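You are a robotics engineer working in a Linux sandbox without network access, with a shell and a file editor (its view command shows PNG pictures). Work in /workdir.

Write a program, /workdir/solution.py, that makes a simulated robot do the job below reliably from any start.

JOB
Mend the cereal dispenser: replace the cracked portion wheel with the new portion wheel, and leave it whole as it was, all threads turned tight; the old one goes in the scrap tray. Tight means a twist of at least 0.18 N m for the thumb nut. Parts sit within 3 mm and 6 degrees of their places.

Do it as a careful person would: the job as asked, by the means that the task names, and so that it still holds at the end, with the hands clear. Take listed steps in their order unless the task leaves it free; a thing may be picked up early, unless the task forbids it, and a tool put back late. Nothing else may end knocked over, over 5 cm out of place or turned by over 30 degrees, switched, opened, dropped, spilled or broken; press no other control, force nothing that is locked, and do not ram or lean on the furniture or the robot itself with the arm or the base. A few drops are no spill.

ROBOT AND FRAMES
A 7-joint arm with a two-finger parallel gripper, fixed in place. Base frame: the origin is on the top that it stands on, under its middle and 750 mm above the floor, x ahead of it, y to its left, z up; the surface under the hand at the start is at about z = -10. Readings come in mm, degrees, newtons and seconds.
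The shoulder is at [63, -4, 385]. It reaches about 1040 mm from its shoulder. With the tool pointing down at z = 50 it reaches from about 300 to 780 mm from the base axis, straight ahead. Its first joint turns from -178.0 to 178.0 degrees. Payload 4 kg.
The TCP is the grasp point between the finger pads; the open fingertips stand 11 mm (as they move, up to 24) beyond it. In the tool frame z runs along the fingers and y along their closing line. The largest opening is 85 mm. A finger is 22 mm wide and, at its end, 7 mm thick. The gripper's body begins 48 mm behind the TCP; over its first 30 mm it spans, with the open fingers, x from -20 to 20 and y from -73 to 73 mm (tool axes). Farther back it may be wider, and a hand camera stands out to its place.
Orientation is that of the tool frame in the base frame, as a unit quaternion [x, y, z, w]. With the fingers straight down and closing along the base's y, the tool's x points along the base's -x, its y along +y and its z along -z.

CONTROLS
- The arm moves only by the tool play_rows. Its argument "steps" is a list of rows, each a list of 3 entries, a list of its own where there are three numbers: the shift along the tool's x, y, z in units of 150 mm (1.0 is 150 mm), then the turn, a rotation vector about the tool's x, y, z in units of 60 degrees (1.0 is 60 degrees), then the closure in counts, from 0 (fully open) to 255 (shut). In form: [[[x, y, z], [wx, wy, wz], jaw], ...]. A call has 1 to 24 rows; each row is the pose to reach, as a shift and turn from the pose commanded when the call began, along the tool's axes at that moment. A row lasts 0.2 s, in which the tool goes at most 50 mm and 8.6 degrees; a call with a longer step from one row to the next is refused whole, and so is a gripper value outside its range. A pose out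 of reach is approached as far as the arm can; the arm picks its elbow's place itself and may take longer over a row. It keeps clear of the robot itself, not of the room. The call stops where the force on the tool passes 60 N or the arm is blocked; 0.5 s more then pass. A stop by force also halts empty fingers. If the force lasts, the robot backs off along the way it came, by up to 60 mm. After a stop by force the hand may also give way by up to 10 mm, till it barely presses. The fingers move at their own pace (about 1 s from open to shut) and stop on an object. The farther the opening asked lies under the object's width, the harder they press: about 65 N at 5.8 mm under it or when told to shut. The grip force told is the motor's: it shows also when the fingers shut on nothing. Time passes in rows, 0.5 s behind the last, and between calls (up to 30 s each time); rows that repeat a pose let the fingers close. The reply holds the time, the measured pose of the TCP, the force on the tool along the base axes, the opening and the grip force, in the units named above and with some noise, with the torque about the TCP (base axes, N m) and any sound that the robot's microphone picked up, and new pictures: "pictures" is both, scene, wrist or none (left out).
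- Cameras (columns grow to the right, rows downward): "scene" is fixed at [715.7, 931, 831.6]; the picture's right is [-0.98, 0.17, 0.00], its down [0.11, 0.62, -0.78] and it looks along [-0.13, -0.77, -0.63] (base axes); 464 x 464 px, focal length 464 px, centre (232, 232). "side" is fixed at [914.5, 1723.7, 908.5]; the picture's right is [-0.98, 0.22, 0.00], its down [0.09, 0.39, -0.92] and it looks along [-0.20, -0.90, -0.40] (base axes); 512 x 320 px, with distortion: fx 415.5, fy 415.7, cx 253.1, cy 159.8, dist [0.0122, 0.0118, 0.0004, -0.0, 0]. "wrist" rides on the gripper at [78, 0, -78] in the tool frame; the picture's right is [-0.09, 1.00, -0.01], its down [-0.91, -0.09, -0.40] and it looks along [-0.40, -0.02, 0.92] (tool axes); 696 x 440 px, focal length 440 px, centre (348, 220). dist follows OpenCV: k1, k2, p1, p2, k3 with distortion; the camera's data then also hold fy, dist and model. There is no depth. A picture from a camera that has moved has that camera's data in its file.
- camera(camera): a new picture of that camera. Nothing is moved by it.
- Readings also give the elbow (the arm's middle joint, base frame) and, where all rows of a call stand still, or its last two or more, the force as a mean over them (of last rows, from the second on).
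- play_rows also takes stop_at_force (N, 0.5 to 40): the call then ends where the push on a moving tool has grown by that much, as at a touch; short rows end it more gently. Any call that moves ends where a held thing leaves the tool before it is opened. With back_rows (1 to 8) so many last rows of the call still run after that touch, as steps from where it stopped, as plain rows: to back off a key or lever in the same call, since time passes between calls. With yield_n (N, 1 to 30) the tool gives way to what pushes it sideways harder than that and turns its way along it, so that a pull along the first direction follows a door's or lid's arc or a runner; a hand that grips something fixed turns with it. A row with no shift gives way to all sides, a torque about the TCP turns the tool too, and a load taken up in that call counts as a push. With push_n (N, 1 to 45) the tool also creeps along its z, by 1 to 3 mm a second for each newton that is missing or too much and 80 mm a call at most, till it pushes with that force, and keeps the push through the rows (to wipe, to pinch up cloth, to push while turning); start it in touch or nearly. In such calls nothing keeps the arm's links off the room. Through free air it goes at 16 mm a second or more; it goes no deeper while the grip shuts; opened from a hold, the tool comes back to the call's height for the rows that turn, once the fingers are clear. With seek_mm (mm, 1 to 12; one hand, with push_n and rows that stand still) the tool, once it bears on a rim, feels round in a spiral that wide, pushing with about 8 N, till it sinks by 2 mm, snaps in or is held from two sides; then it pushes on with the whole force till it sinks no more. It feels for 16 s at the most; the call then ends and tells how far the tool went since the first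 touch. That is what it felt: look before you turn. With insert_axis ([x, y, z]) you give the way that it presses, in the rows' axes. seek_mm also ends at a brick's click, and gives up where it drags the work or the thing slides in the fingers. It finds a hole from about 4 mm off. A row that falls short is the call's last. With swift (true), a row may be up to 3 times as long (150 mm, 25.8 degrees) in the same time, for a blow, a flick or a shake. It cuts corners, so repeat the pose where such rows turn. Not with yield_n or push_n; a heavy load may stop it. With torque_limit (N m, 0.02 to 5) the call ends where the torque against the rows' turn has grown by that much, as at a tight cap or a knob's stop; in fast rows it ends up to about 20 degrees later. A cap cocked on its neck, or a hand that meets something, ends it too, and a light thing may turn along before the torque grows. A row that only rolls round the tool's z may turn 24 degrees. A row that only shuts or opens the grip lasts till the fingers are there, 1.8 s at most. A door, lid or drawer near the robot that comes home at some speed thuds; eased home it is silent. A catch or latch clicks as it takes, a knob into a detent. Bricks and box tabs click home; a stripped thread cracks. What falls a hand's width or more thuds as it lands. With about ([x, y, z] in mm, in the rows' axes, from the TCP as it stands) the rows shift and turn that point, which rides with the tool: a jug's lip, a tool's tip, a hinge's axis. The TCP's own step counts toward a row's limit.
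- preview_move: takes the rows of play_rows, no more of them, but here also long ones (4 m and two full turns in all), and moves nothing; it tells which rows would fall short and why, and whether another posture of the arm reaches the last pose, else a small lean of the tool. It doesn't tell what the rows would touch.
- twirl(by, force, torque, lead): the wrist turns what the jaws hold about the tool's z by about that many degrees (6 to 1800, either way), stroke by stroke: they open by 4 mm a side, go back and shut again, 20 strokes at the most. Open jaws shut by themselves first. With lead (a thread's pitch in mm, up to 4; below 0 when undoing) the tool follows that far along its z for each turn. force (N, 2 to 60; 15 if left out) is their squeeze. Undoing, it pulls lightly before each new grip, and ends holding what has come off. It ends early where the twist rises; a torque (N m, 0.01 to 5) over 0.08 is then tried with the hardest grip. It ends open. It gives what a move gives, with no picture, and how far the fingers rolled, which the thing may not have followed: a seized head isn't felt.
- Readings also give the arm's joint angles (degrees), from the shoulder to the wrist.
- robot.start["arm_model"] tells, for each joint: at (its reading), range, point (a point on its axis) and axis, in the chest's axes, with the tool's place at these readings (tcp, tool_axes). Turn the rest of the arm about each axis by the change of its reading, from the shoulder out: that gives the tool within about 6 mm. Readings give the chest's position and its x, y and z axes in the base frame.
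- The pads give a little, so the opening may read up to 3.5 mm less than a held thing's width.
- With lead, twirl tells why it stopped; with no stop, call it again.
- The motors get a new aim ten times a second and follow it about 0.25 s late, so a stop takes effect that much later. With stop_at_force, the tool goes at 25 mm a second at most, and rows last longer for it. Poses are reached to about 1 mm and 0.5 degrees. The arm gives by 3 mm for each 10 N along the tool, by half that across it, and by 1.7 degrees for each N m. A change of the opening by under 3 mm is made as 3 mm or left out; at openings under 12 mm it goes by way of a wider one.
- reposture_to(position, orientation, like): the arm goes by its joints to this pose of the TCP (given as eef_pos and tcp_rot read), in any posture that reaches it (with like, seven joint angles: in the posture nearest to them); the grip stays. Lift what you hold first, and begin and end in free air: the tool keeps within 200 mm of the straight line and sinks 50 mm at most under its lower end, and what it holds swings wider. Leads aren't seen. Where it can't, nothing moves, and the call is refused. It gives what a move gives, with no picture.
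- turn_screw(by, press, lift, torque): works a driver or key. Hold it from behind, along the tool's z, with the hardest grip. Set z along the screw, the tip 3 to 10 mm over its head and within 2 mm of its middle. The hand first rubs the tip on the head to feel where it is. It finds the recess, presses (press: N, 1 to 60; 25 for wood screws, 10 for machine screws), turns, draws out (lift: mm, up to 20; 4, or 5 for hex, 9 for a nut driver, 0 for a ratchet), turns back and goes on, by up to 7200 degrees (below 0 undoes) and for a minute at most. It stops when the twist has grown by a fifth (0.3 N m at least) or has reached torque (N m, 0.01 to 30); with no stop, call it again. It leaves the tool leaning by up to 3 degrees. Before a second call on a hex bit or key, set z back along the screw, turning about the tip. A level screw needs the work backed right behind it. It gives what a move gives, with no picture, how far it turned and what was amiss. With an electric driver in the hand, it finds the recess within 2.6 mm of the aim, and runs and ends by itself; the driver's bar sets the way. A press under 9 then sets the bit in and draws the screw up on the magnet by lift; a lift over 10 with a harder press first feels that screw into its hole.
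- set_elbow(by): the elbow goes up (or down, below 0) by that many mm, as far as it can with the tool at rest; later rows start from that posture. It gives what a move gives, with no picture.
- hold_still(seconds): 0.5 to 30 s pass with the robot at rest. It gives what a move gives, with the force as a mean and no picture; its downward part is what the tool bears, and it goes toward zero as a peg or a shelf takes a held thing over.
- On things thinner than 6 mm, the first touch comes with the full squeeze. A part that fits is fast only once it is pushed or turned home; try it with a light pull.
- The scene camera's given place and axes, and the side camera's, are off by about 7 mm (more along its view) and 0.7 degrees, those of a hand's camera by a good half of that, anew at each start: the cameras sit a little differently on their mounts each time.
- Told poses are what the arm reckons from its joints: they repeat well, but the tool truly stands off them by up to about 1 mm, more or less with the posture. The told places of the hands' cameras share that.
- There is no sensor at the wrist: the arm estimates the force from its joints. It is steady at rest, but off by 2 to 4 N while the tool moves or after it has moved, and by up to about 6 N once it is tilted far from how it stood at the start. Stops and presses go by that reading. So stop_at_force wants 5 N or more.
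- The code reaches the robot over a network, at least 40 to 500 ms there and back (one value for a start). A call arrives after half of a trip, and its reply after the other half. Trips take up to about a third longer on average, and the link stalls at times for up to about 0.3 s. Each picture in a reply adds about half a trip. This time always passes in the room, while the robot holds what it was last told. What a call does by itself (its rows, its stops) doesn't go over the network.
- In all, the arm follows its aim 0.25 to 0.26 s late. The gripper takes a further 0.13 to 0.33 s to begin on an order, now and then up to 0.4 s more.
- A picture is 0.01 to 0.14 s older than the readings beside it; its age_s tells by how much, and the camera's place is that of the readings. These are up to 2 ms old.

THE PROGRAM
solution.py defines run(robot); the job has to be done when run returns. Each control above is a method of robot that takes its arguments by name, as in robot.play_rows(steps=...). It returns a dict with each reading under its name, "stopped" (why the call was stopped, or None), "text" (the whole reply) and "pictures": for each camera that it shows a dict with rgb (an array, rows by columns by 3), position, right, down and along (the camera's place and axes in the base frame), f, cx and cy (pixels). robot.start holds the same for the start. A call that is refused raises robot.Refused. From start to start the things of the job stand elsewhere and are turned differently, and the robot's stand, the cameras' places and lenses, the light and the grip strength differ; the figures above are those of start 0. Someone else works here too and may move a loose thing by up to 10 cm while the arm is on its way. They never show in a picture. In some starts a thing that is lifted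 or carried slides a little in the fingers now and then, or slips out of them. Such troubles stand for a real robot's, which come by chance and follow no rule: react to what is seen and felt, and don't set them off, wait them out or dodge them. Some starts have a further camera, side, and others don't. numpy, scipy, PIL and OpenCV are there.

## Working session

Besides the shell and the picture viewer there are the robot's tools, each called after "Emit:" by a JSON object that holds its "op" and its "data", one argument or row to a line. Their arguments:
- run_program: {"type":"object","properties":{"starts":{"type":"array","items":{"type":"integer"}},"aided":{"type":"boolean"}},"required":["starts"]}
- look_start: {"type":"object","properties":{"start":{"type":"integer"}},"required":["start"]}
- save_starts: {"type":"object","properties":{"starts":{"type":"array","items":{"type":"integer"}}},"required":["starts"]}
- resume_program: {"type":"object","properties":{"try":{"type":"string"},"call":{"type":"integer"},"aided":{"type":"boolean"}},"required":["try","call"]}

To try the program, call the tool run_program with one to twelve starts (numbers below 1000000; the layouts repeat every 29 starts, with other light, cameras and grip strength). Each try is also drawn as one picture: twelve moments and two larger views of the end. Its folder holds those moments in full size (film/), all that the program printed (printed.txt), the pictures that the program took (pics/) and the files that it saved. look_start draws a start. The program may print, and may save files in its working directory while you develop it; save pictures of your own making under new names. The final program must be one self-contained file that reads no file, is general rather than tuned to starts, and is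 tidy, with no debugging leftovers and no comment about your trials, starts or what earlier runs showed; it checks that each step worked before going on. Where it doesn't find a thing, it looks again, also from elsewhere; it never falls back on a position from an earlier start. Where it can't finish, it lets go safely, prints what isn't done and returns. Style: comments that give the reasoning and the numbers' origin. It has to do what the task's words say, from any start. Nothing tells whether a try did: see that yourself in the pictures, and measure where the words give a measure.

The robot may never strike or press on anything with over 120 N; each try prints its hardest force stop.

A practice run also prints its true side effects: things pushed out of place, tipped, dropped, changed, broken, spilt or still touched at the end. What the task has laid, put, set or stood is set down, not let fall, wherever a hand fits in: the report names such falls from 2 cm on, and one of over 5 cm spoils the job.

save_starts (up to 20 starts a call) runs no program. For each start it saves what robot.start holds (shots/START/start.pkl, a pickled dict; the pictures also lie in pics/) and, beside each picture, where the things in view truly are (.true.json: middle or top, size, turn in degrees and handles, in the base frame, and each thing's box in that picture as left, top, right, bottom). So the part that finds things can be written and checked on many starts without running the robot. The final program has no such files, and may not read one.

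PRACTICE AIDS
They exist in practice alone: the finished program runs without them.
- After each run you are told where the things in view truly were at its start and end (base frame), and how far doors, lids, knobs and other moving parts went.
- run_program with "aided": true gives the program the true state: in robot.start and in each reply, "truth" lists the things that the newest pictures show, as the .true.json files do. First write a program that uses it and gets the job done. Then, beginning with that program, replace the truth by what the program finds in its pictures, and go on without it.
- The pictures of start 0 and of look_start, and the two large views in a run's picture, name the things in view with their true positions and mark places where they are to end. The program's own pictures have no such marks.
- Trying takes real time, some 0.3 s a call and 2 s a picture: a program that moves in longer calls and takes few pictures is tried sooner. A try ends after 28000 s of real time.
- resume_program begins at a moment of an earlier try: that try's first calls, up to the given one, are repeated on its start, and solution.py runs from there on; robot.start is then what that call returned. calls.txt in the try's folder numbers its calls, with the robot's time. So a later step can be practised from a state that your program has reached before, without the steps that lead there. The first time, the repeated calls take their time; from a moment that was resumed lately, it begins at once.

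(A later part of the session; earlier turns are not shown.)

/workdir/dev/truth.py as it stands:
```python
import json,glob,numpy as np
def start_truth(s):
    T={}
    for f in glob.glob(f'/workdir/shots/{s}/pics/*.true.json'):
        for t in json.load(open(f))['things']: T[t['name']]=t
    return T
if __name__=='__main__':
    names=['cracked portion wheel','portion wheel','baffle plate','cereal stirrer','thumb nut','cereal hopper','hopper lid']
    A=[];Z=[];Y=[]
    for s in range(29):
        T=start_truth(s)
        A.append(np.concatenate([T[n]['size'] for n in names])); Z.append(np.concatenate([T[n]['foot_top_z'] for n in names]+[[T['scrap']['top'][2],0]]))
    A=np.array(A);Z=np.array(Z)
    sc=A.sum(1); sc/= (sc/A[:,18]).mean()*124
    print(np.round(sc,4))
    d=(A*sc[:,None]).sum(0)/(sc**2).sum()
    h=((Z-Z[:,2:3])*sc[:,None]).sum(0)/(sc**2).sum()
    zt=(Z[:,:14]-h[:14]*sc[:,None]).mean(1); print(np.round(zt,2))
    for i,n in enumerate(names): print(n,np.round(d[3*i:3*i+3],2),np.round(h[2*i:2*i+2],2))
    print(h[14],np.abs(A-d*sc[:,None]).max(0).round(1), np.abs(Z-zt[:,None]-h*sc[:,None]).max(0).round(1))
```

View /workdir/v/m.png

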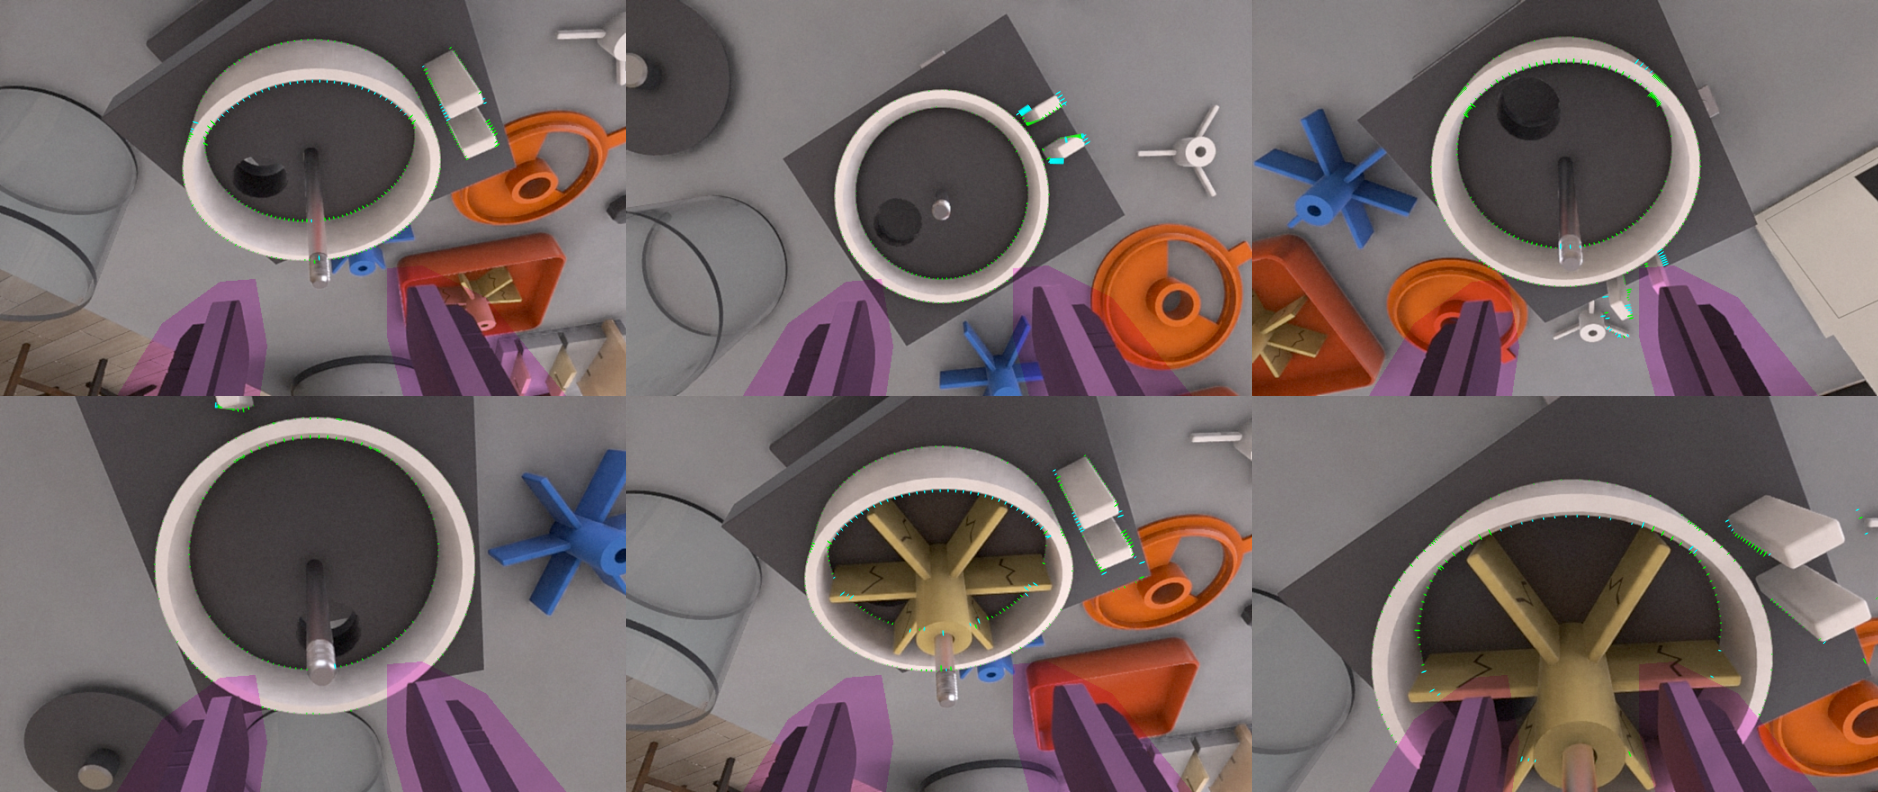

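```bash
cd /workdir && ls . src dev && wc -l src/*.py && cat src/00_head.py src/10_geometry.py src/20_shapes.py src/25_parts.py
```

```text
.:
dev
pics
runs
shots
solution.py
src
start0
summ.py
summ2.py
v

dev:
all.py
cal0.npy
e1.py
e2.py
e3.py
e4.py
e5.py
e6.py
e7.py
e8.py
e9.py
ecom.py
geo.py
harness.py
lib0.py
mont.py
s1.py
shape0.py
t0.py
t_cal.py
t_map.py
truth.py
tune.py

src:
00_head.py
10_geometry.py
20_shapes.py
25_parts.py
30_view.py
35_eye.py
40_arm.py
50_table.py
    6 src/00_head.py
   85 src/10_geometry.py
  112 src/20_shapes.py
   63 src/25_parts.py
   78 src/30_view.py
  143 src/35_eye.py
  119 src/40_arm.py
   55 src/50_table.py
  661 total
from dataclasses import dataclass

import cv2
import numpy as np
from numpy.linalg import inv, norm
from scipy.spatial.transform import Rotation


# ---------------------------------------------------------------- geometry

def frame(position=(0, 0, 0), rotation=None):
    """A rigid pose as a 4 x 4 matrix."""
    pose = np.eye(4)
    pose[:3, 3] = position
    if rotation is not None:
        pose[:3, :3] = rotation
    return pose


def turn(degrees):
    """The rotation matrix of a rotation vector in degrees."""
    return Rotation.from_rotvec(np.radians(degrees)).as_matrix()


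def turn_of(rotation):
    """The rotation vector, in degrees, of a rotation matrix or a pose."""
    return np.degrees(Rotation.from_matrix(rotation[:3, :3]).as_rotvec())


def upright(xy, z, yaw=0.0):
    """The pose of a thing that stands with its foot at the height z."""
    return frame((xy[0], xy[1], z), turn((0, 0, yaw)))


def pointing_down(xy, z, yaw):
    """The pose of the tool with its fingers down and its camera toward the heading yaw."""
    return upright(xy, z, yaw) @ frame(rotation=turn((180, 0, 0)))


def shifted(pose, x=0.0, y=0.0, z=0.0):
    return frame((x, y, z)) @ pose


def nudged(pose, change):
    """The pose moved in its own axes by three shifts (mm) and a rotation vector (degrees)."""
    return pose @ frame(change[:3], turn(change[3:6]))


def carried(pose, points):
    return points @ pose[:3, :3].T + pose[:3, 3]


def heading(vector):
    return float(np.degrees(np.arctan2(vector[1], vector[0])))


def toward(degrees):
    angle = np.radians(degrees)
    return np.stack([np.cos(angle), np.sin(angle)], axis=-1)


def yaw_of(pose):
    return heading(pose[:, 0])


def tilt_of(pose):
    return float(np.degrees(np.arccos(np.clip(pose[2, 2], -1, 1))))


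def wrapped(angle, period=360.0):
    return (angle + period / 2) % period - period / 2


def unit(vectors):
    return vectors / np.maximum(norm(vectors, axis=-1, keepdims=True), 1e-9)


def raised(places, z):
    """Points in space from places given as x, y."""
    return np.concatenate([places, np.full((*np.shape(places)[:-1], 1), z)], axis=-1)


def grid(middle, reach, step):
    """The places of a square grid round middle; x grows along its rows."""
    line = np.arange(-(reach // step), reach // step + 1) * step
    return np.stack(np.meshgrid(line, line), axis=-1) + np.asarray(middle)[:2]


def paint(image, loops):
    """Sets to 1 what the loops enclose; they are given in pixels, fractions included."""
    cv2.fillPoly(image, [np.int32(np.clip(loop, -1e5, 1e5) * 16) for loop in loops], 1, shift=4)


# ---------------------------------------------------------------- the parts

def arc(radius, first=0.0, last=360.0):
    """Points of a circle, or of a part of one, 3 mm or 10 degrees apart at most."""
    sweep = abs(last - first)
    count = max(int(sweep / 10), int(np.radians(sweep) * radius / 3))
    return radius * toward(np.linspace(first, last, count, endpoint=sweep < 360))


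def bar(angle, near, far, width):
    """A rectangle that runs outward along the heading angle."""
    corners = np.array([(near, -width / 2), (far, -width / 2), (far, width / 2), (near, width / 2)])
    return corners @ turn((0, 0, angle))[:2, :2].T


class Shape:
    """A body of upright prisms, each given as (low, high, outer loop, holes ...).

    mark is the radius of a bore or a cap in the middle of its top.
    """

    CELL, HALF = 0.5, 100.0

    def __init__(self, *prisms, mark=0.0):
        self.prisms = prisms
        size = int(2 * self.HALF / self.CELL)
        self.top = np.full((size, size), -np.inf, np.float32)
        self.bottom = np.full((size, size), np.inf, np.float32)
        rows = []
        for low, high, *loops in prisms:
            cover = np.zeros((size, size), np.uint8)
            paint(cover, [(loop + self.HALF) / self.CELL for loop in loops])
            self.top[cover > 0] = np.maximum(self.top[cover > 0], high)
            self.bottom[cover > 0] = np.minimum(self.bottom[cover > 0], low)
            for loop in [loops[0]] + [hole[::-1] for hole in loops[1:]]:
                rows += self.edges(loop, low, high)
        self.points, self.along, self.face_a, self.face_b = np.array(rows).transpose(1, 0, 2)
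        self.height = self.points[:, 2].max()
        self.level = self.points[:, 2].mean()
        self.radius = norm(self.points[:, :2], axis=1).max()
        inward = -raised(arc(1), 0)[:36 if mark else 0]
        self.mark = np.array([(0, 0, self.height) - mark * inward, np.cross(inward, (0, 0, 1)), inward])

    @staticmethod
    def edges(loop, low, high):
        """Points on a prism's edges, each with the edge's direction and its two faces' normals."""
        sides = np.roll(loop, -1, axis=0) - loop
        along = raised(unit(sides), 0)
        out = np.cross(along, (0, 0, 1))
        rows = []
        for i, (corner, side) in enumerate(zip(loop, sides)):
            count = max(1, int(norm(side) / 2))
            for share in (np.arange(count) + 0.5) / count:
                for z, up in ((low, -1), (high, 1)):
                    rows.append(((*(corner + share * side), z), along[i], out[i], (0, 0, up)))
            for z in np.arange(low + 2, high - 1.9, 2):
                rows.append(((*corner, z), (0, 0, 1), out[i - 1], out[i]))
        return rows

    def contains(self, points):
        cell = np.rint((points[..., :2] + self.HALF) / self.CELL)
        column, row = np.moveaxis(np.clip(cell, 0, len(self.top) - 1).astype(int), -1, 0)
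        return (self.bottom[row, column] < points[..., 2]) & (points[..., 2] < self.top[row, column])

    def outline(self, eye):
        """The edge points that stand against the background as seen from eye,
        with their directions along the edge and out of the body."""
        ray = unit(self.points - eye)
        keep = (ray * self.face_a).sum(1) * (ray * self.face_b).sum(1) < 0
        points, along, ray = self.points[keep], self.along[keep], ray[keep]
        out = unit(np.cross(along, ray))
        out *= np.sign((out * (self.face_a + self.face_b)[keep]).sum(1))[:, None]
        span = np.hypot(2 * self.radius, self.height)
        line = points + np.arange(-span, span, 1.5)[:, None, None] * ray
        free = ~(self.contains(line + 0.9 * out) | self.contains(line + 2.5 * out)).any(0)
        return np.hstack([[points[free], along[free], out[free]], self.mark])

    def pattern(self, project, size):
        """A filter that answers where the body stands out; project gives its points' places in it."""
        inside = np.zeros((size, size), np.uint8)
        for low, high, *loops in self.prisms:
            for z in np.linspace(low, high, int((high - low) / 4) + 2):
                paint(inside, [project(raised(loop, z)) for loop in loops])
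        return contrast(inside, 4)


class Bands:
    """A clear tube, of which only the dark bands round its two ends show well."""

    def __init__(self, radius, height, band):
        self.radius, self.height, self.level = radius, height, height - band / 2
        self.rims = ((0, -1), (band, 1), (height - band, -1), (height, 1))

    def outline(self, eye):
        ring = arc(self.radius)
        ring = ring[np.abs((unit(eye - raised(ring, self.height / 2))[:, :2] * unit(ring)).sum(1)) > 0.12]
        along = np.cross((0, 0, 1), unit(raised(ring, 0)))
        return np.hstack([[raised(ring, z), along, raised(0 * ring, up)] for z, up in self.rims])

    def pattern(self, project, size):
        inside = np.zeros((size, size), np.uint8)
        ring = project(raised(arc(self.radius), self.level))
        cv2.polylines(inside, [np.int32(ring * 16)], True, 1, shift=4)
        return contrast(inside, 2)


def contrast(inside, border):
    """The filter for the mean inside a mask less the mean in a border round it."""
    around = cv2.dilate(inside, np.ones((3, 3), np.uint8), iterations=border) - inside
    return np.float32(inside / inside.sum() - around / around.sum())


def dark(rgb):
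    return -rgb.max(-1)


def white(rgb):
    return rgb.min(-1)


def red(rgb):
    return rgb[..., 0] - (rgb[..., 1] + rgb[..., 2]) / 2


def blue(rgb):
    return rgb[..., 2] - rgb[..., 0]


def yellow(rgb):
    return rgb[..., :2].min(-1) - rgb[..., 2] - np.maximum(rgb[..., 0] - 1.5 * rgb[..., 1], 0) / 2


@dataclass(eq=False)
class Part:
    """One thing of the job. Lengths are nominal; the dispenser's own scale multiplies them."""

    name: str
    shape: Shape
    colour: callable  # what is higher on the part than around it
    period: float = 0  # the turn after which it looks the same; 0 if it is round
    seat: float = 0  # height of its foot over the table when it is in its place
    entry: float = 0  # how far over the seat it first meets the dispenser
    width: float = 0  # where it is gripped
    depth: float = 0  # how far the fingertips go down beside it
    pose: np.ndarray = None


def lobed(radius, depth, lobes):
    angles = np.arange(0, 360, 5)
    return (radius + depth * np.cos(np.radians(lobes * angles)))[:, None] * toward(angles)


def make_parts():
    """The parts in the order in which they come off, then the new wheel and the tray.

    The measures were taken from close pictures of them.
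    """
    wheel = Shape((0, 52, arc(12.2)), *[(0.7, 23.9, bar(angle, 10, 53.8, 4)) for angle in range(0, 360, 60)],
                  mark=4.45)
    window = np.r_[arc(53.4, 30, 150), arc(19.2, 150, 30)]
    baffle = Shape((0, 3.9, arc(67), window), (0, 3.9, bar(90, 60, 84.1, 15.3)), (0, 11.8, arc(59), arc(53.4)),
                   (0, 20, arc(19.2)), mark=13.4)
    stirrer = Shape((0, 20, arc(12.1)), *[(1.7, 6.2, bar(angle, 10, 43.6, 4)) for angle in (0, 120, 240)],
                    mark=4.5)
    return [
        Part("lid", Shape((8.5, 11, arc(65.5)), (12, 34, arc(13)), mark=13), dark, 0, 222, 8, 26, 14),
        Part("hopper", Bands(64, 110, 5), dark, 0, 120, 59, 4, 25),
        Part("thumb nut", Shape((0.7, 16, lobed(15.9, 0.55, 8))), dark, 45, 162.3, 11, 32, 13),
        Part("stirrer", stirrer, white, 120, 142, 31, 24, 10),
        Part("baffle plate", baffle, red, 360, 116, 57, 38, 12),
        Part("cracked wheel", wheel, yellow, 60, 90, 83, 24, 18),
        Part("new wheel", wheel, blue, 60, 90, 83, 24, 18),
    ]
```

```bash
cd /workdir && cat src/30_view.py src/35_eye.py
```

```text
# ---------------------------------------------------------------- seeing

class View:
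    """A picture together with the camera that took it."""

    def __init__(self, picture):
        axes = np.column_stack([picture["right"], picture["down"], picture["along"]])
        self.told = self.pose = frame(picture["position"], Rotation.from_matrix(axes).as_matrix())
        self.rgb = np.float32(picture["rgb"])
        self.focal = np.array([picture["f"], picture.get("fy", picture["f"])])
        self.centre = np.array([picture["cx"], picture["cy"]]) - 0.5  # counted from a pixel's middle
        self.bend = picture.get("dist", (0, 0))[:2]  # the further terms stay under a pixel
        self.open = np.ones(self.rgb.shape[:2], np.float32)
        self.channels = {}

    def channel(self, colour):
        if colour not in self.channels:
            self.channels[colour] = cv2.GaussianBlur(colour(self.rgb), (0, 0), 0.9)
        return self.channels[colour]

    def pixels(self, points, pose=None):
        seen = carried(inv(self.pose if pose is None else pose), points)
        flat = seen[..., :2] / np.maximum(seen[..., 2:], 1e-3)
        spread = np.minimum((flat ** 2).sum(-1, keepdims=True), 1.5)
        return flat * (1 + self.bend[0] * spread + self.bend[1] * spread ** 2) * self.focal + self.centre

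    def hide_fingers(self, tool, width):
        """Marks the pixels that the fingers cover: a pad 22 by 7 mm, and the wider link behind it."""
        cover = np.zeros(self.open.shape, np.uint8)
        tip = finger_tip(width)
        for side in (-1, 1):
            corners = np.array([(x, side * (width / 2 + y), tip + z) for x in (-12, 12)
                                for y, z in ((-0.8, 1.5), (9, 1.5), (20, -14), (24, -60), (-0.8, -60))])
            paint(cover, [cv2.convexHull(np.float32(self.pixels(carried(tool, corners))))[:, 0]])
        self.open = np.float32(1 - cover)

    def level(self, image, cells, z):
        """The image as it lies on the level z, at an array of x, y cells."""
        return sample(image, self.pixels(raised(cells, z)))


def sample(image, pixels):
    """The image's values at a two-dimensional array of pixels; 0 outside it."""
    pixels = np.float32(np.clip(pixels, -9, 9999))
    return cv2.remap(image, pixels[..., 0], pixels[..., 1], cv2.INTER_LINEAR)


def dispenser_guesses(views):
    """Likely places of the dispenser in pictures from afar, the likeliest first.

    From the side it is a dark lid over an orange band over a white cup on a dark base.
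    """
    places = grid((300, 0), 850, 10)
    places = places[np.abs(norm(places - BASE, axis=-1) - 520) < 300]
    total = np.zeros(len(places))
    for view in views:
        rgb = cv2.GaussianBlur(view.rgb, (0, 0), 0.8) / np.median(view.rgb.reshape(-1, 3), axis=0)
        offset = view.pose[:2, 3] - places
        facing = np.degrees(np.arctan2(offset[:, 1], offset[:, 0]))[:, None]
        front, all_round = facing + np.linspace(-70, 70, 9), facing + np.arange(0, 360, 30)
        best = np.zeros(len(places))
        for scale in (0.88, 0.92, 0.96, 1.0, 1.04):  # covers the sizes and the table's height
            def ring(radius, z, angles):
                return view.level(rgb, places[:, None] + scale * radius * toward(angles), scale * z)
            band, cup = ring(63, 122, front), ring(64, 103, front)
            lid, base = ring(48, 234, all_round), ring(76, 88, front)
            bright = np.maximum(white(cup), 0.05)
            signs = (red(band) / (band.max(-1) + 0.1) / 0.4, (bright - base.max(-1)) / (bright + 0.2) / 0.5,
                     (1 - lid.max(-1)) / 0.5, 1 - np.ptp(lid, axis=-1) / 0.3, 1 - red(cup) / bright)
            best = np.maximum(best, np.prod([np.clip(sign, 0, 1).mean(1) for sign in signs], axis=0))
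        total += best
    guesses = []
    while len(guesses) < 4 and total.max() > 0:
        guesses.append(places[total.argmax()])
        total[norm(places - guesses[-1], axis=1) < 120] = 0
    return guesses


def robust_solution(misses, start, tolerance):
    """The unknowns that bring the misses (pixels) nearest to 0, ignoring those far over tolerance.

    The unknowns are counted in their expected spreads round 0. Neighbouring edge
    points err together, so each counts as if it were good to only 2 pixels.
    """
    unknowns, steps = np.array(start, float), np.eye(len(start))
    for _ in range(6):
        miss = misses(unknowns)
        slopes = np.array([misses(unknowns + 1e-3 * step) - miss for step in steps]) / 1e-3
        weighted = slopes / (1 + (miss / tolerance) ** 2) ** 2 / 2 ** 2
        unknowns -= np.linalg.solve(weighted @ slopes.T + steps, weighted @ miss + unknowns)
    return unknowns


class Match:
    """A part's outline in a view, and the strongest edge within reach pixels of each of its points."""

    def __init__(self, view, part, pose, scale, reach):
        def project(points):
            return view.pixels(carried(pose, scale * points))
        points, along, out = part.shape.outline(carried(inv(pose), view.pose[:3, 3]) / scale)
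        pixels = project(points)
        tangent = unit(project(points + 0.3 * along) - pixels)
        normal = tangent[:, ::-1] * (1, -1)
        normal *= np.sign((normal * (project(points + 0.3 * out) - pixels)).sum(1))[:, None]
        offsets = np.arange(-reach - 1, reach + 1.1, 0.5)
        line = pixels[:, None] + offsets[:, None] * normal[:, None]
        image = view.channel(part.colour)
        profile = sum(sample(image, line + aside * tangent[:, None]) for aside in (-2, 0, 2)) / 3
        free = sample(view.open, line) > 0.99
        fall = (profile[:, :-2] - profile[:, 2:]) * (free[:, :-2] & free[:, 2:])
        rows, peak = np.arange(len(fall)), fall[:, 1:-1].argmax(1) + 1
        before, top, after = (fall[rows, peak + i] for i in (-1, 0, 1))
        offset = offsets[peak + 1] + 0.25 * (before - after) / np.minimum(before - 2 * top + after, -1e-6)
        visible = free[:, np.abs(offsets) <= 2].all(1)
        found = visible & (top > 1.5) & (top >= before) & (top >= after) & (before * after > 0)
        self.view, self.points, self.normal = view, points[found], normal[found]
        self.pixels = (pixels + offset[:, None] * normal)[found]
        self.visible = visible.mean()
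        self.support = (found & (np.abs(offset) < 1.6)).sum() / max(visible.sum(), 30)

    def misses(self, pose, scale, camera=None):
        pixels = self.view.pixels(carried(pose, scale * self.points), camera)
        return ((pixels - self.pixels) * self.normal).sum(1)


class Eye:
    """Finds the parts in the hand camera's pictures."""

    # How far a first guess may be off: mm along and degrees about the part's axes.
    STANDING, ROUGH, LOOSE = np.array([(8, 8, 0.2, 0.1, 0.1, 8), (15, 15, 15, 0, 0, 8), (5, 5, 5, 6, 6, 8)])
    # Edges of the background support an outline to about 0.3; those of the part itself to 0.7 or more.
    SURE = 0.55

    def __init__(self):
        self.scale, self.table = 0.98, -5.0  # the middles of their ranges, until they are measured
        self.fault = np.eye(4)  # the camera's true place, counted from the one told

    def fit(self, view, part, pose, slack):
        """Draws a pose onto the edges in the view. Gives it with the share of the outline that fits."""
        top = frame((0, 0, part.shape.height * self.scale))
        slack = np.r_[slack[:5], slack[5] if part.period else 0]

        def posed(unknowns):
            return nudged(pose @ top, unknowns * slack) @ inv(top)
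        unknowns = np.zeros(6)
        widest = slack[0] * view.focal[0] / norm((pose @ top - view.pose)[:3, 3])
        for reach in np.rint(np.geomspace(max(widest, 6), 2.6, 5)):
            match = Match(view, part, posed(unknowns), self.scale, reach)
            unknowns = robust_solution(lambda u: match.misses(posed(u), self.scale), unknowns, reach / 2)
        match = Match(view, part, posed(unknowns), self.scale, 6)
        return posed(unknowns), match.support * min(match.visible / 0.3, 1)

    def candidates(self, view, part, middle, z, reach):
        """Upright poses round middle at which the part's colour fills its shape best."""
        eye, level = view.pose[:3, 3], z + part.shape.level * self.scale
        margin = 2 * int(part.shape.radius / 2 + 15)
        cells = grid(middle, reach + margin, 2.0)
        image = view.level(view.channel(part.colour), cells, level)
        seen = view.level(view.open, cells, level) > 0.99
        if not seen.any():
            return []
        image[~seen] = np.median(image[seen])

        def score(yaw):
            def project(points):
                ray = carried(upright(middle, z, yaw), self.scale * points) - eye
                return (eye[:2] + ray[:, :2] * (level - eye[2]) / ray[:, 2:] - middle[:2] + margin) / 2.0
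            return cv2.filter2D(image, -1, part.shape.pattern(project, margin + 1))
        yaws = np.arange(0, max(part.period, 1), 7.5)
        scores = [score(yaw) for yaw in yaws]
        best, turned = np.max(scores, axis=0), yaws[np.argmax(scores, axis=0)]
        best[(norm(cells - middle[:2], axis=-1) > reach) | (best < cv2.dilate(best, np.ones((15, 15))))] = 0
        peaks = [np.unravel_index(i, best.shape) for i in np.argsort(-best, axis=None)[:3]]
        return [upright(cells[i], z, turned[i]) for i in peaks if best[i] > max(1, 0.4 * best.max())]

    def find(self, view, part, middle, z, reach, slack=STANDING):
        """The part's pose if it stands within reach of middle with its foot near z, else None."""
        best, most = None, self.SURE
        for pose in self.candidates(view, part, np.asarray(middle), z, reach):
            pose, support = self.fit(view, part, pose, slack)
            if support > most:
                best, most = pose, support
        self.last = most
        return best

    def calibrate(self, sightings):
        """Measures the camera's fault, the table's height and the dispenser's scale.

        They are what makes seated parts, seen from several sides, come out at the same place.
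        sightings holds (part, view, pose found in it); the parts' poses are set as well.
        """
        parts = list(dict.fromkeys(part for part, _, _ in sightings))
        firsts = {part: pose for part, _, pose in sightings}

        def unpack(unknowns):
            # The spreads of the fault follow the task's figures for a hand camera.
            fault = nudged(np.eye(4), unknowns[:6] * (3, 3, 6, 0.4, 0.4, 0.4))
            table, scale = -5 + 6 * unknowns[6], 0.98 + 0.04 * unknowns[7]
            poses = {part: upright(firsts[part][:2, 3] + 30 * own[:2], table + scale * part.seat,
                                   yaw_of(firsts[part]) + 10 * own[2] * bool(part.period))
                     for part, own in zip(parts, unknowns[8:].reshape(-1, 3))}
            return fault, table, scale, poses

        def misses(unknowns):
            fault, _, scale, poses = unpack(unknowns)
            return np.concatenate([match.misses(poses[part], scale, match.view.told @ fault)
                                   for part, match in matches])
        unknowns = np.zeros(8 + 3 * len(parts))
        matches = [(part, Match(view, part, pose, self.scale, 3)) for part, view, pose in sightings]
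        for tolerance in (40, 8, 2):
            unknowns = robust_solution(misses, unknowns, tolerance)
        for reach in (4, 2, 0):
            self.fault, self.table, self.scale, poses = unpack(unknowns)
            for part, view, _ in sightings:
                part.pose, view.pose = poses[part], view.told @ self.fault
            if reach:
                matches = [(part, Match(view, part, part.pose, self.scale, reach)) for part, view, _ in sightings]
                unknowns = robust_solution(misses, unknowns, reach / 2)
        return np.median([Match(view, part, part.pose, self.scale, 6).support for part, view, _ in sightings])
```

```bash
cd /workdir && cat src/40_arm.py src/50_table.py dev/s1.py dev/harness.py dev/all.py
```

```text
# ---------------------------------------------------------------- the arm

# From robot.start["arm_model"]: the first joint's axis, the shoulder's height, the wrist's centre
# behind the TCP, and how near and far it can be from the shoulder (243 and 735, less a reserve).
BASE, SHOULDER_Z, WRIST, NEAREST, FARTHEST = np.array([60.0, 0.0]), 385.0, 309.5, 256.0, 724.0
WIDEST = 85.0


class Trouble(Exception):
    """A step has not worked out."""


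def finger_tip(width):
    """How far the tips stand beyond the TCP: they swing on 57 mm links, from 11 mm open to 24 shut."""
    return np.sqrt(57 ** 2 - (width / 2 - 5.5) ** 2) - 32.7


def wrist_of(tool):
    """The wrist's centre, counted from the shoulder."""
    return tool[:3, 3] - WRIST * tool[:3, 2] - (*BASE, SHOULDER_Z)


def in_reach(tool):
    return NEAREST <= norm(wrist_of(tool)) <= FARTHEST


def drawn_in(tool):
    """The pose, shifted on its level as far as it takes to come within reach."""
    wrist = wrist_of(tool)
    out = norm(wrist[:2])
    allowed = np.clip(out, NEAREST + 1, np.sqrt((FARTHEST - 1) ** 2 - wrist[2] ** 2))
    return shifted(tool, *(wrist[:2] * (allowed / out - 1)))


def bearing(place):
    return heading(place[:2] - BASE)


def twist_of(tool):
    """The tool's heading against the arm's, which is about the last joint's angle."""
    return wrapped(yaw_of(tool) - bearing(tool[:2, 3]))


def sweep(start, end, start_twist, step=45.0):
    """Poses from start to end, one for each row.

    They go round the base, as the arm can't pass close by it, and never take the
    last joint through its end.
    """
    def terms(tool, twist):
        lean = turn_of(tool @ inv(pointing_down((0, 0), 0, yaw_of(tool))))
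        return np.array([norm(tool[:2, 3] - BASE), bearing(tool[:2, 3]), tool[2, 3], twist, *lean])
    first, last = terms(start, start_twist), terms(end, twist_of(end))
    change = last - first
    length = norm([change[0], np.radians(change[1]) * max(first[0], last[0]), change[2]])
    count = int(max(length / step, norm([change[1] + change[3], *change[4:]]) / 7.8)) + 1
    poses = []
    for radius, angle, z, twist, *lean in np.linspace(first, last, count + 1)[1:]:
        rotation = turn(lean) @ pointing_down((0, 0), 0, angle + twist)[:3, :3]
        poses.append(frame((*(BASE + radius * toward(angle)), z), rotation))
    return poses


class Arm:
    """Moves by poses in the base frame. aim is the pose last commanded, pose the one measured."""

    def __init__(self, robot):
        self.robot = robot
        self.note(robot.start)
        self.aim, self.opening = self.pose, WIDEST

    def note(self, reply):
        self.reply, self.width = reply, reply["width"]
        self.pose = frame(reply["eef_pos"], Rotation.from_quat(reply["tcp_rot"]).as_matrix())

    @property
    def twist(self):
        joint = self.reply["joint angles"][6]
        return joint + wrapped(twist_of(self.aim) - joint)

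    def send(self, changes, **options):
        """One call of rows, each a shift and a turn in the tool's axes. True if it ran to its end."""
        jaw = int(np.clip(round(255 * (1 - self.opening / WIDEST)), 0, 255))
        steps = [[list(row[:3] / 150), list(row[3:] / 60), jaw] for row in np.array(changes, float)]
        self.note(self.robot.play_rows(steps=steps, **options))
        done = not self.reply["stopped"] and "out of reach" not in self.reply["text"]
        self.aim = nudged(self.aim, changes[-1]) if done and "push_n" not in options else self.pose
        return done

    def follow(self, poses, **options):
        for first in range(0, len(poses), 22):  # 22 rows turn by less than half a turn
            rows = [inv(self.aim) @ pose for pose in poses[first:first + 22]]
            if not self.send([np.r_[row[:3, 3], turn_of(row)] for row in rows], **options):
                return False
        return True

    def go(self, *stations, step=45.0):
        """Moves through free air."""
        poses, twist = [self.aim], self.twist
        for station in stations:
            poses += sweep(poses[-1], station, twist, step)
            twist = twist_of(station)
        if not self.follow(poses[1:] + poses[-1:]):
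            raise Trouble("the arm did not arrive: " + (self.reply["stopped"] or "out of reach"))

    def unfold(self):
        """Brings the elbow up and the last joint off its end, so that the hand can turn either way."""
        place = self.pose[:3, 3]
        twist = np.clip(self.twist, -110, 110)
        tool = drawn_in(pointing_down(place, max(place[2], 430), bearing(place) + twist))
        if self.reply["joint angles"][1] > 0:
            self.go(tool)
            return
        like = [bearing(place), 20, 0, 80, 0, 80, float(twist)]
        self.note(self.robot.reposture_to(position=list(tool[:3, 3]), like=like,
                                          orientation=list(Rotation.from_matrix(tool[:3, :3]).as_quat())))
        self.aim = self.pose


# ---------------------------------------------------------------- the table

class Table:
    """A map of where the table top has been seen bare."""

    CELL = 5.0
    TALLEST = 265.0  # the leaflet's height, which is assumed wherever the top has not been seen

    def __init__(self, z, axis, views):
        self.z, self.axis = z, axis
        self.cells = grid(BASE, 950, self.CELL)
        self.bare = np.zeros(self.cells.shape[:2], bool)
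        beside = np.abs(self.distance(axis) - 180) < 50
        colours = np.vstack([view.level(view.rgb, self.cells, z)[beside & self.in_sight(view)] for view in views])
        self.hue = np.median(self.hue_of(colours), axis=0)
        for view in views:
            self.bare |= self.bare_in(view)
        # Other tables stand close by; only the top that the dispenser stands on counts.
        _, patches = cv2.connectedComponents(np.uint8(self.bare | (self.distance(axis) < 150)), connectivity=4)
        self.bare &= patches == self.at(patches, axis)

    @staticmethod
    def hue_of(rgb):
        return np.diff(np.log(rgb + 8), axis=-1)

    def distance(self, place):
        return norm(self.cells - place[:2], axis=-1)

    def at(self, layer, places):
        cell = np.rint((places[..., :2] - self.cells[0, 0]) / self.CELL)
        column, row = np.moveaxis(np.clip(cell, 0, len(layer) - 1).astype(int), -1, 0)
        return layer[row, column]

    def in_sight(self, view):
        """The cells that the view shows, unless the dispenser could be in the way."""
        cover = np.zeros(view.open.shape, np.uint8)
        body = np.vstack([raised(self.axis + arc(radius), self.z + z) for radius, z in ((105, 0), (105, 92), (68, 240))])
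        if (carried(inv(view.pose), body)[:, 2] > 0).all():
            paint(cover, [cv2.convexHull(np.float32(view.pixels(body)))[:, 0]])
        return (view.level(view.open * (1 - cover), self.cells, self.z) > 0.99) & (self.distance(view.pose[:, 3]) < 650)

    def bare_in(self, view):
        """The cells that look like the bare top: smooth, of its hue, and as bright as most of it."""
        rgb = cv2.GaussianBlur(view.rgb, (0, 0), 1.6)
        rough = cv2.morphologyEx(np.log(rgb + 8), cv2.MORPH_GRADIENT, np.ones((7, 7))).mean(-1)
        plain = (rough < 0.07) & (norm(self.hue_of(rgb) - self.hue, axis=-1) < 0.08)
        plain = (view.level(np.float32(plain), self.cells, self.z) > 0.99) & self.in_sight(view)
        plain = cv2.morphologyEx(np.uint8(plain), cv2.MORPH_OPEN, np.ones((3, 3)))
        count, patches, stats, _ = cv2.connectedComponentsWithStats(plain, connectivity=4)
        light = np.log(view.level(rgb.mean(-1), self.cells, self.z) + 8)
        large = [i for i in range(1, count) if stats[i, cv2.CC_STAT_AREA] > 250]
        return np.isin(patches, [i for i in large
                                 if abs(np.median(light[patches == i]) - np.median(light[plain > 0])) < 0.25])
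def run(robot):
    arm=Arm(robot)
    mount=inv(arm.pose)@View(robot.start['pictures']['wrist']).told
    D=dispenser_guesses([View(p) for k,p in robot.start['pictures'].items() if k!='wrist'])[0]
    T=np.array(robot.truth['hopper lid']['centre'][:2]); print(list(robot.start['pictures']),D-T)
    if norm(D-T)>70: D=T
    def viewing(target,distance,twist,lean=0):
        b=bearing(target)
        R=turn((*(lean*toward(b)),0))@pointing_down((0,0),0,b+twist)[:3,:3]
        return drawn_in(frame(target-R@(mount[:3,3]+distance*mount[:3,2]),R))
    def shot(tool):
        arm.go(tool); robot.camera(camera='wrist'); dbg(arm.pose[:3,3],arm.reply['joint angles'],round(arm.twist),arm.reply['elbow'])
    arm.unfold(); dbg(arm.reply['joint angles'])
    side=np.sign(arm.twist)
    def wide(side):
        b=bearing(D)-side*20
        shot(drawn_in(pointing_down(BASE+470*toward(b),450,b+side*70)))
    shot(viewing(np.r_[D,225],300,side*110)); D=T
    wide(side)
    for tw,lean,d in((80,20,220),(0,0,190),(-80,20,220),(-110,0,300)):
        shot(viewing(np.r_[D,225],d,side*tw,lean*side))
    wide(-side)
    shot(viewing(np.r_[D,225],220,-side*30,-20*side))


# ---- development harness
import pickle, traceback, time as _time
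np.set_printoptions(suppress=True, precision=2, linewidth=170)
class _Tap:
    def __init__(s, robot):
        s._r = robot; s.start = robot.start; s.Refused = robot.Refused; s.log = [('start', {}, robot.start)]
        s.truth = {t['name']: t for t in robot.start.get('truth', [])}
    def __getattr__(s, name):
        def call(**kw):
            r = getattr(s._r, name)(**kw)
            s.log.append((name, kw, r))
            s.truth.update({t['name']: t for t in r.get('truth', []) or []})
            for line in r['text'].split('\n'):
                if line.startswith(('sound', 'heard')): print('   [%d] %s' % (len(s.log) - 1, line))
            if r['stopped']: print('   [%d] t=%.0f STOP %s' % (len(s.log) - 1, r['time'], r['stopped'][:150]))
            return r
        return call
_run = run
def dbg(*a):
    print('   [%d] t=%.0f' % (len(TAP.log) - 1, TAP.log[-1][2].get('time', -1)), *a)
def run(robot):
    global TAP
    TAP = _Tap(robot); t0 = _time.time()
    try:
        _run(TAP)
    except Exception:
        print('CRASH', traceback.format_exc())
    print('real %.0f s, cpu %.0f, calls %d' % (_time.time() - t0, _time.process_time(), len(TAP.log) - 1))
    log = []
    for n, kw, r in TAP.log:
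        r = dict(r); r['pictures'] = {k: {a: b for a, b in p.items() if a != 'rgb'} for k, p in (r.get('pictures') or {}).items()}
        log.append((n, kw, r))
    pickle.dump(log, open('log.pkl', 'wb'))
import glob,sys,pickle,json
sys.path.insert(0,'/workdir/dev')
from truth import start_truth
for _f in sorted(glob.glob('/workdir/src/*.py')):
    exec(compile(open(_f).read(),_f,'exec'))
np.set_printoptions(suppress=True,precision=2,linewidth=170)
class Log:
    """calls of a run; .views[i] for camera calls"""
    def __init__(s,d):
        s.d=glob.glob(f'/workdir/runs/{d}')[0]; s.log=pickle.load(open(s.d+'/log.pkl','rb'))
        s.start=int(s.d.split('start')[-1].split('_')[0])
        files=sorted([f for f in glob.glob(s.d+'/pics/*_wrist.png')],key=lambda f:int(f.split('/')[-1].split('_')[0]))
        s.idx=[i for i,(n,kw,r) in enumerate(s.log) if 'wrist' in r['pictures']]
        s.files=dict(zip(s.idx[::-1],files[::-1]))
    def state(s,i):
        while 'eef_pos' not in s.log[i][2]: i-=1
        r=s.log[i][2]; return frame(r['eef_pos'],Rotation.from_quat(r['tcp_rot']).as_matrix()),r['width']
    def truth(s,i): return {t['name']:t for t in s.log[i][2].get('truth',[])}
    def view(s,i,fault=np.eye(4)):
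        v=View(dict(s.log[i][2]['pictures']['wrist'],rgb=cv2.imread(s.files[i])[:,:,::-1])); v.tool,w=s.state(i)
        v.pose=v.told@fault; v.hide_fingers(v.tool,w); v.n=i; return v
def overlay(v,ms=(),text='',sc=1,gain=4):
    im=np.ascontiguousarray(255*np.clip(v.rgb[:,:,::-1]/255,0,1)**.75); im[v.open<1]=im[v.open<1]*(1,.7,1)
    im=cv2.resize(im.astype(np.uint8),None,fx=sc,fy=sc,interpolation=cv2.INTER_AREA if sc<1 else cv2.INTER_CUBIC)
    for part,pose,scale in ms:
        m=Match(v,part,pose,scale,6); r=m.misses(pose,scale); uv=v.pixels(carried(pose,m.points*scale))
        for p,n,e in zip(uv,m.normal,r):
            q=p-n*e*(gain if abs(e)<1.6 else 1)
            cv2.line(im,tuple(np.int32(((p+.5)*sc-.5)*16)),tuple(np.int32(((q+.5)*sc-.5)*16)),(0,255,0) if abs(e)<1.6 else (255,255,0),1,cv2.LINE_AA,4)
    cv2.putText(im,text,(5,15),0,.5,(0,255,255)); return im
def sheet(ims,cols,name='/workdir/v/m.png'):
    ims=list(ims)
    while len(ims)%cols: ims.append(ims[0]*0)
    cv2.imwrite(name,np.vstack([np.hstack(ims[i:i+cols]) for i in range(0,len(ims),cols)]))
TRUE_S=None
```

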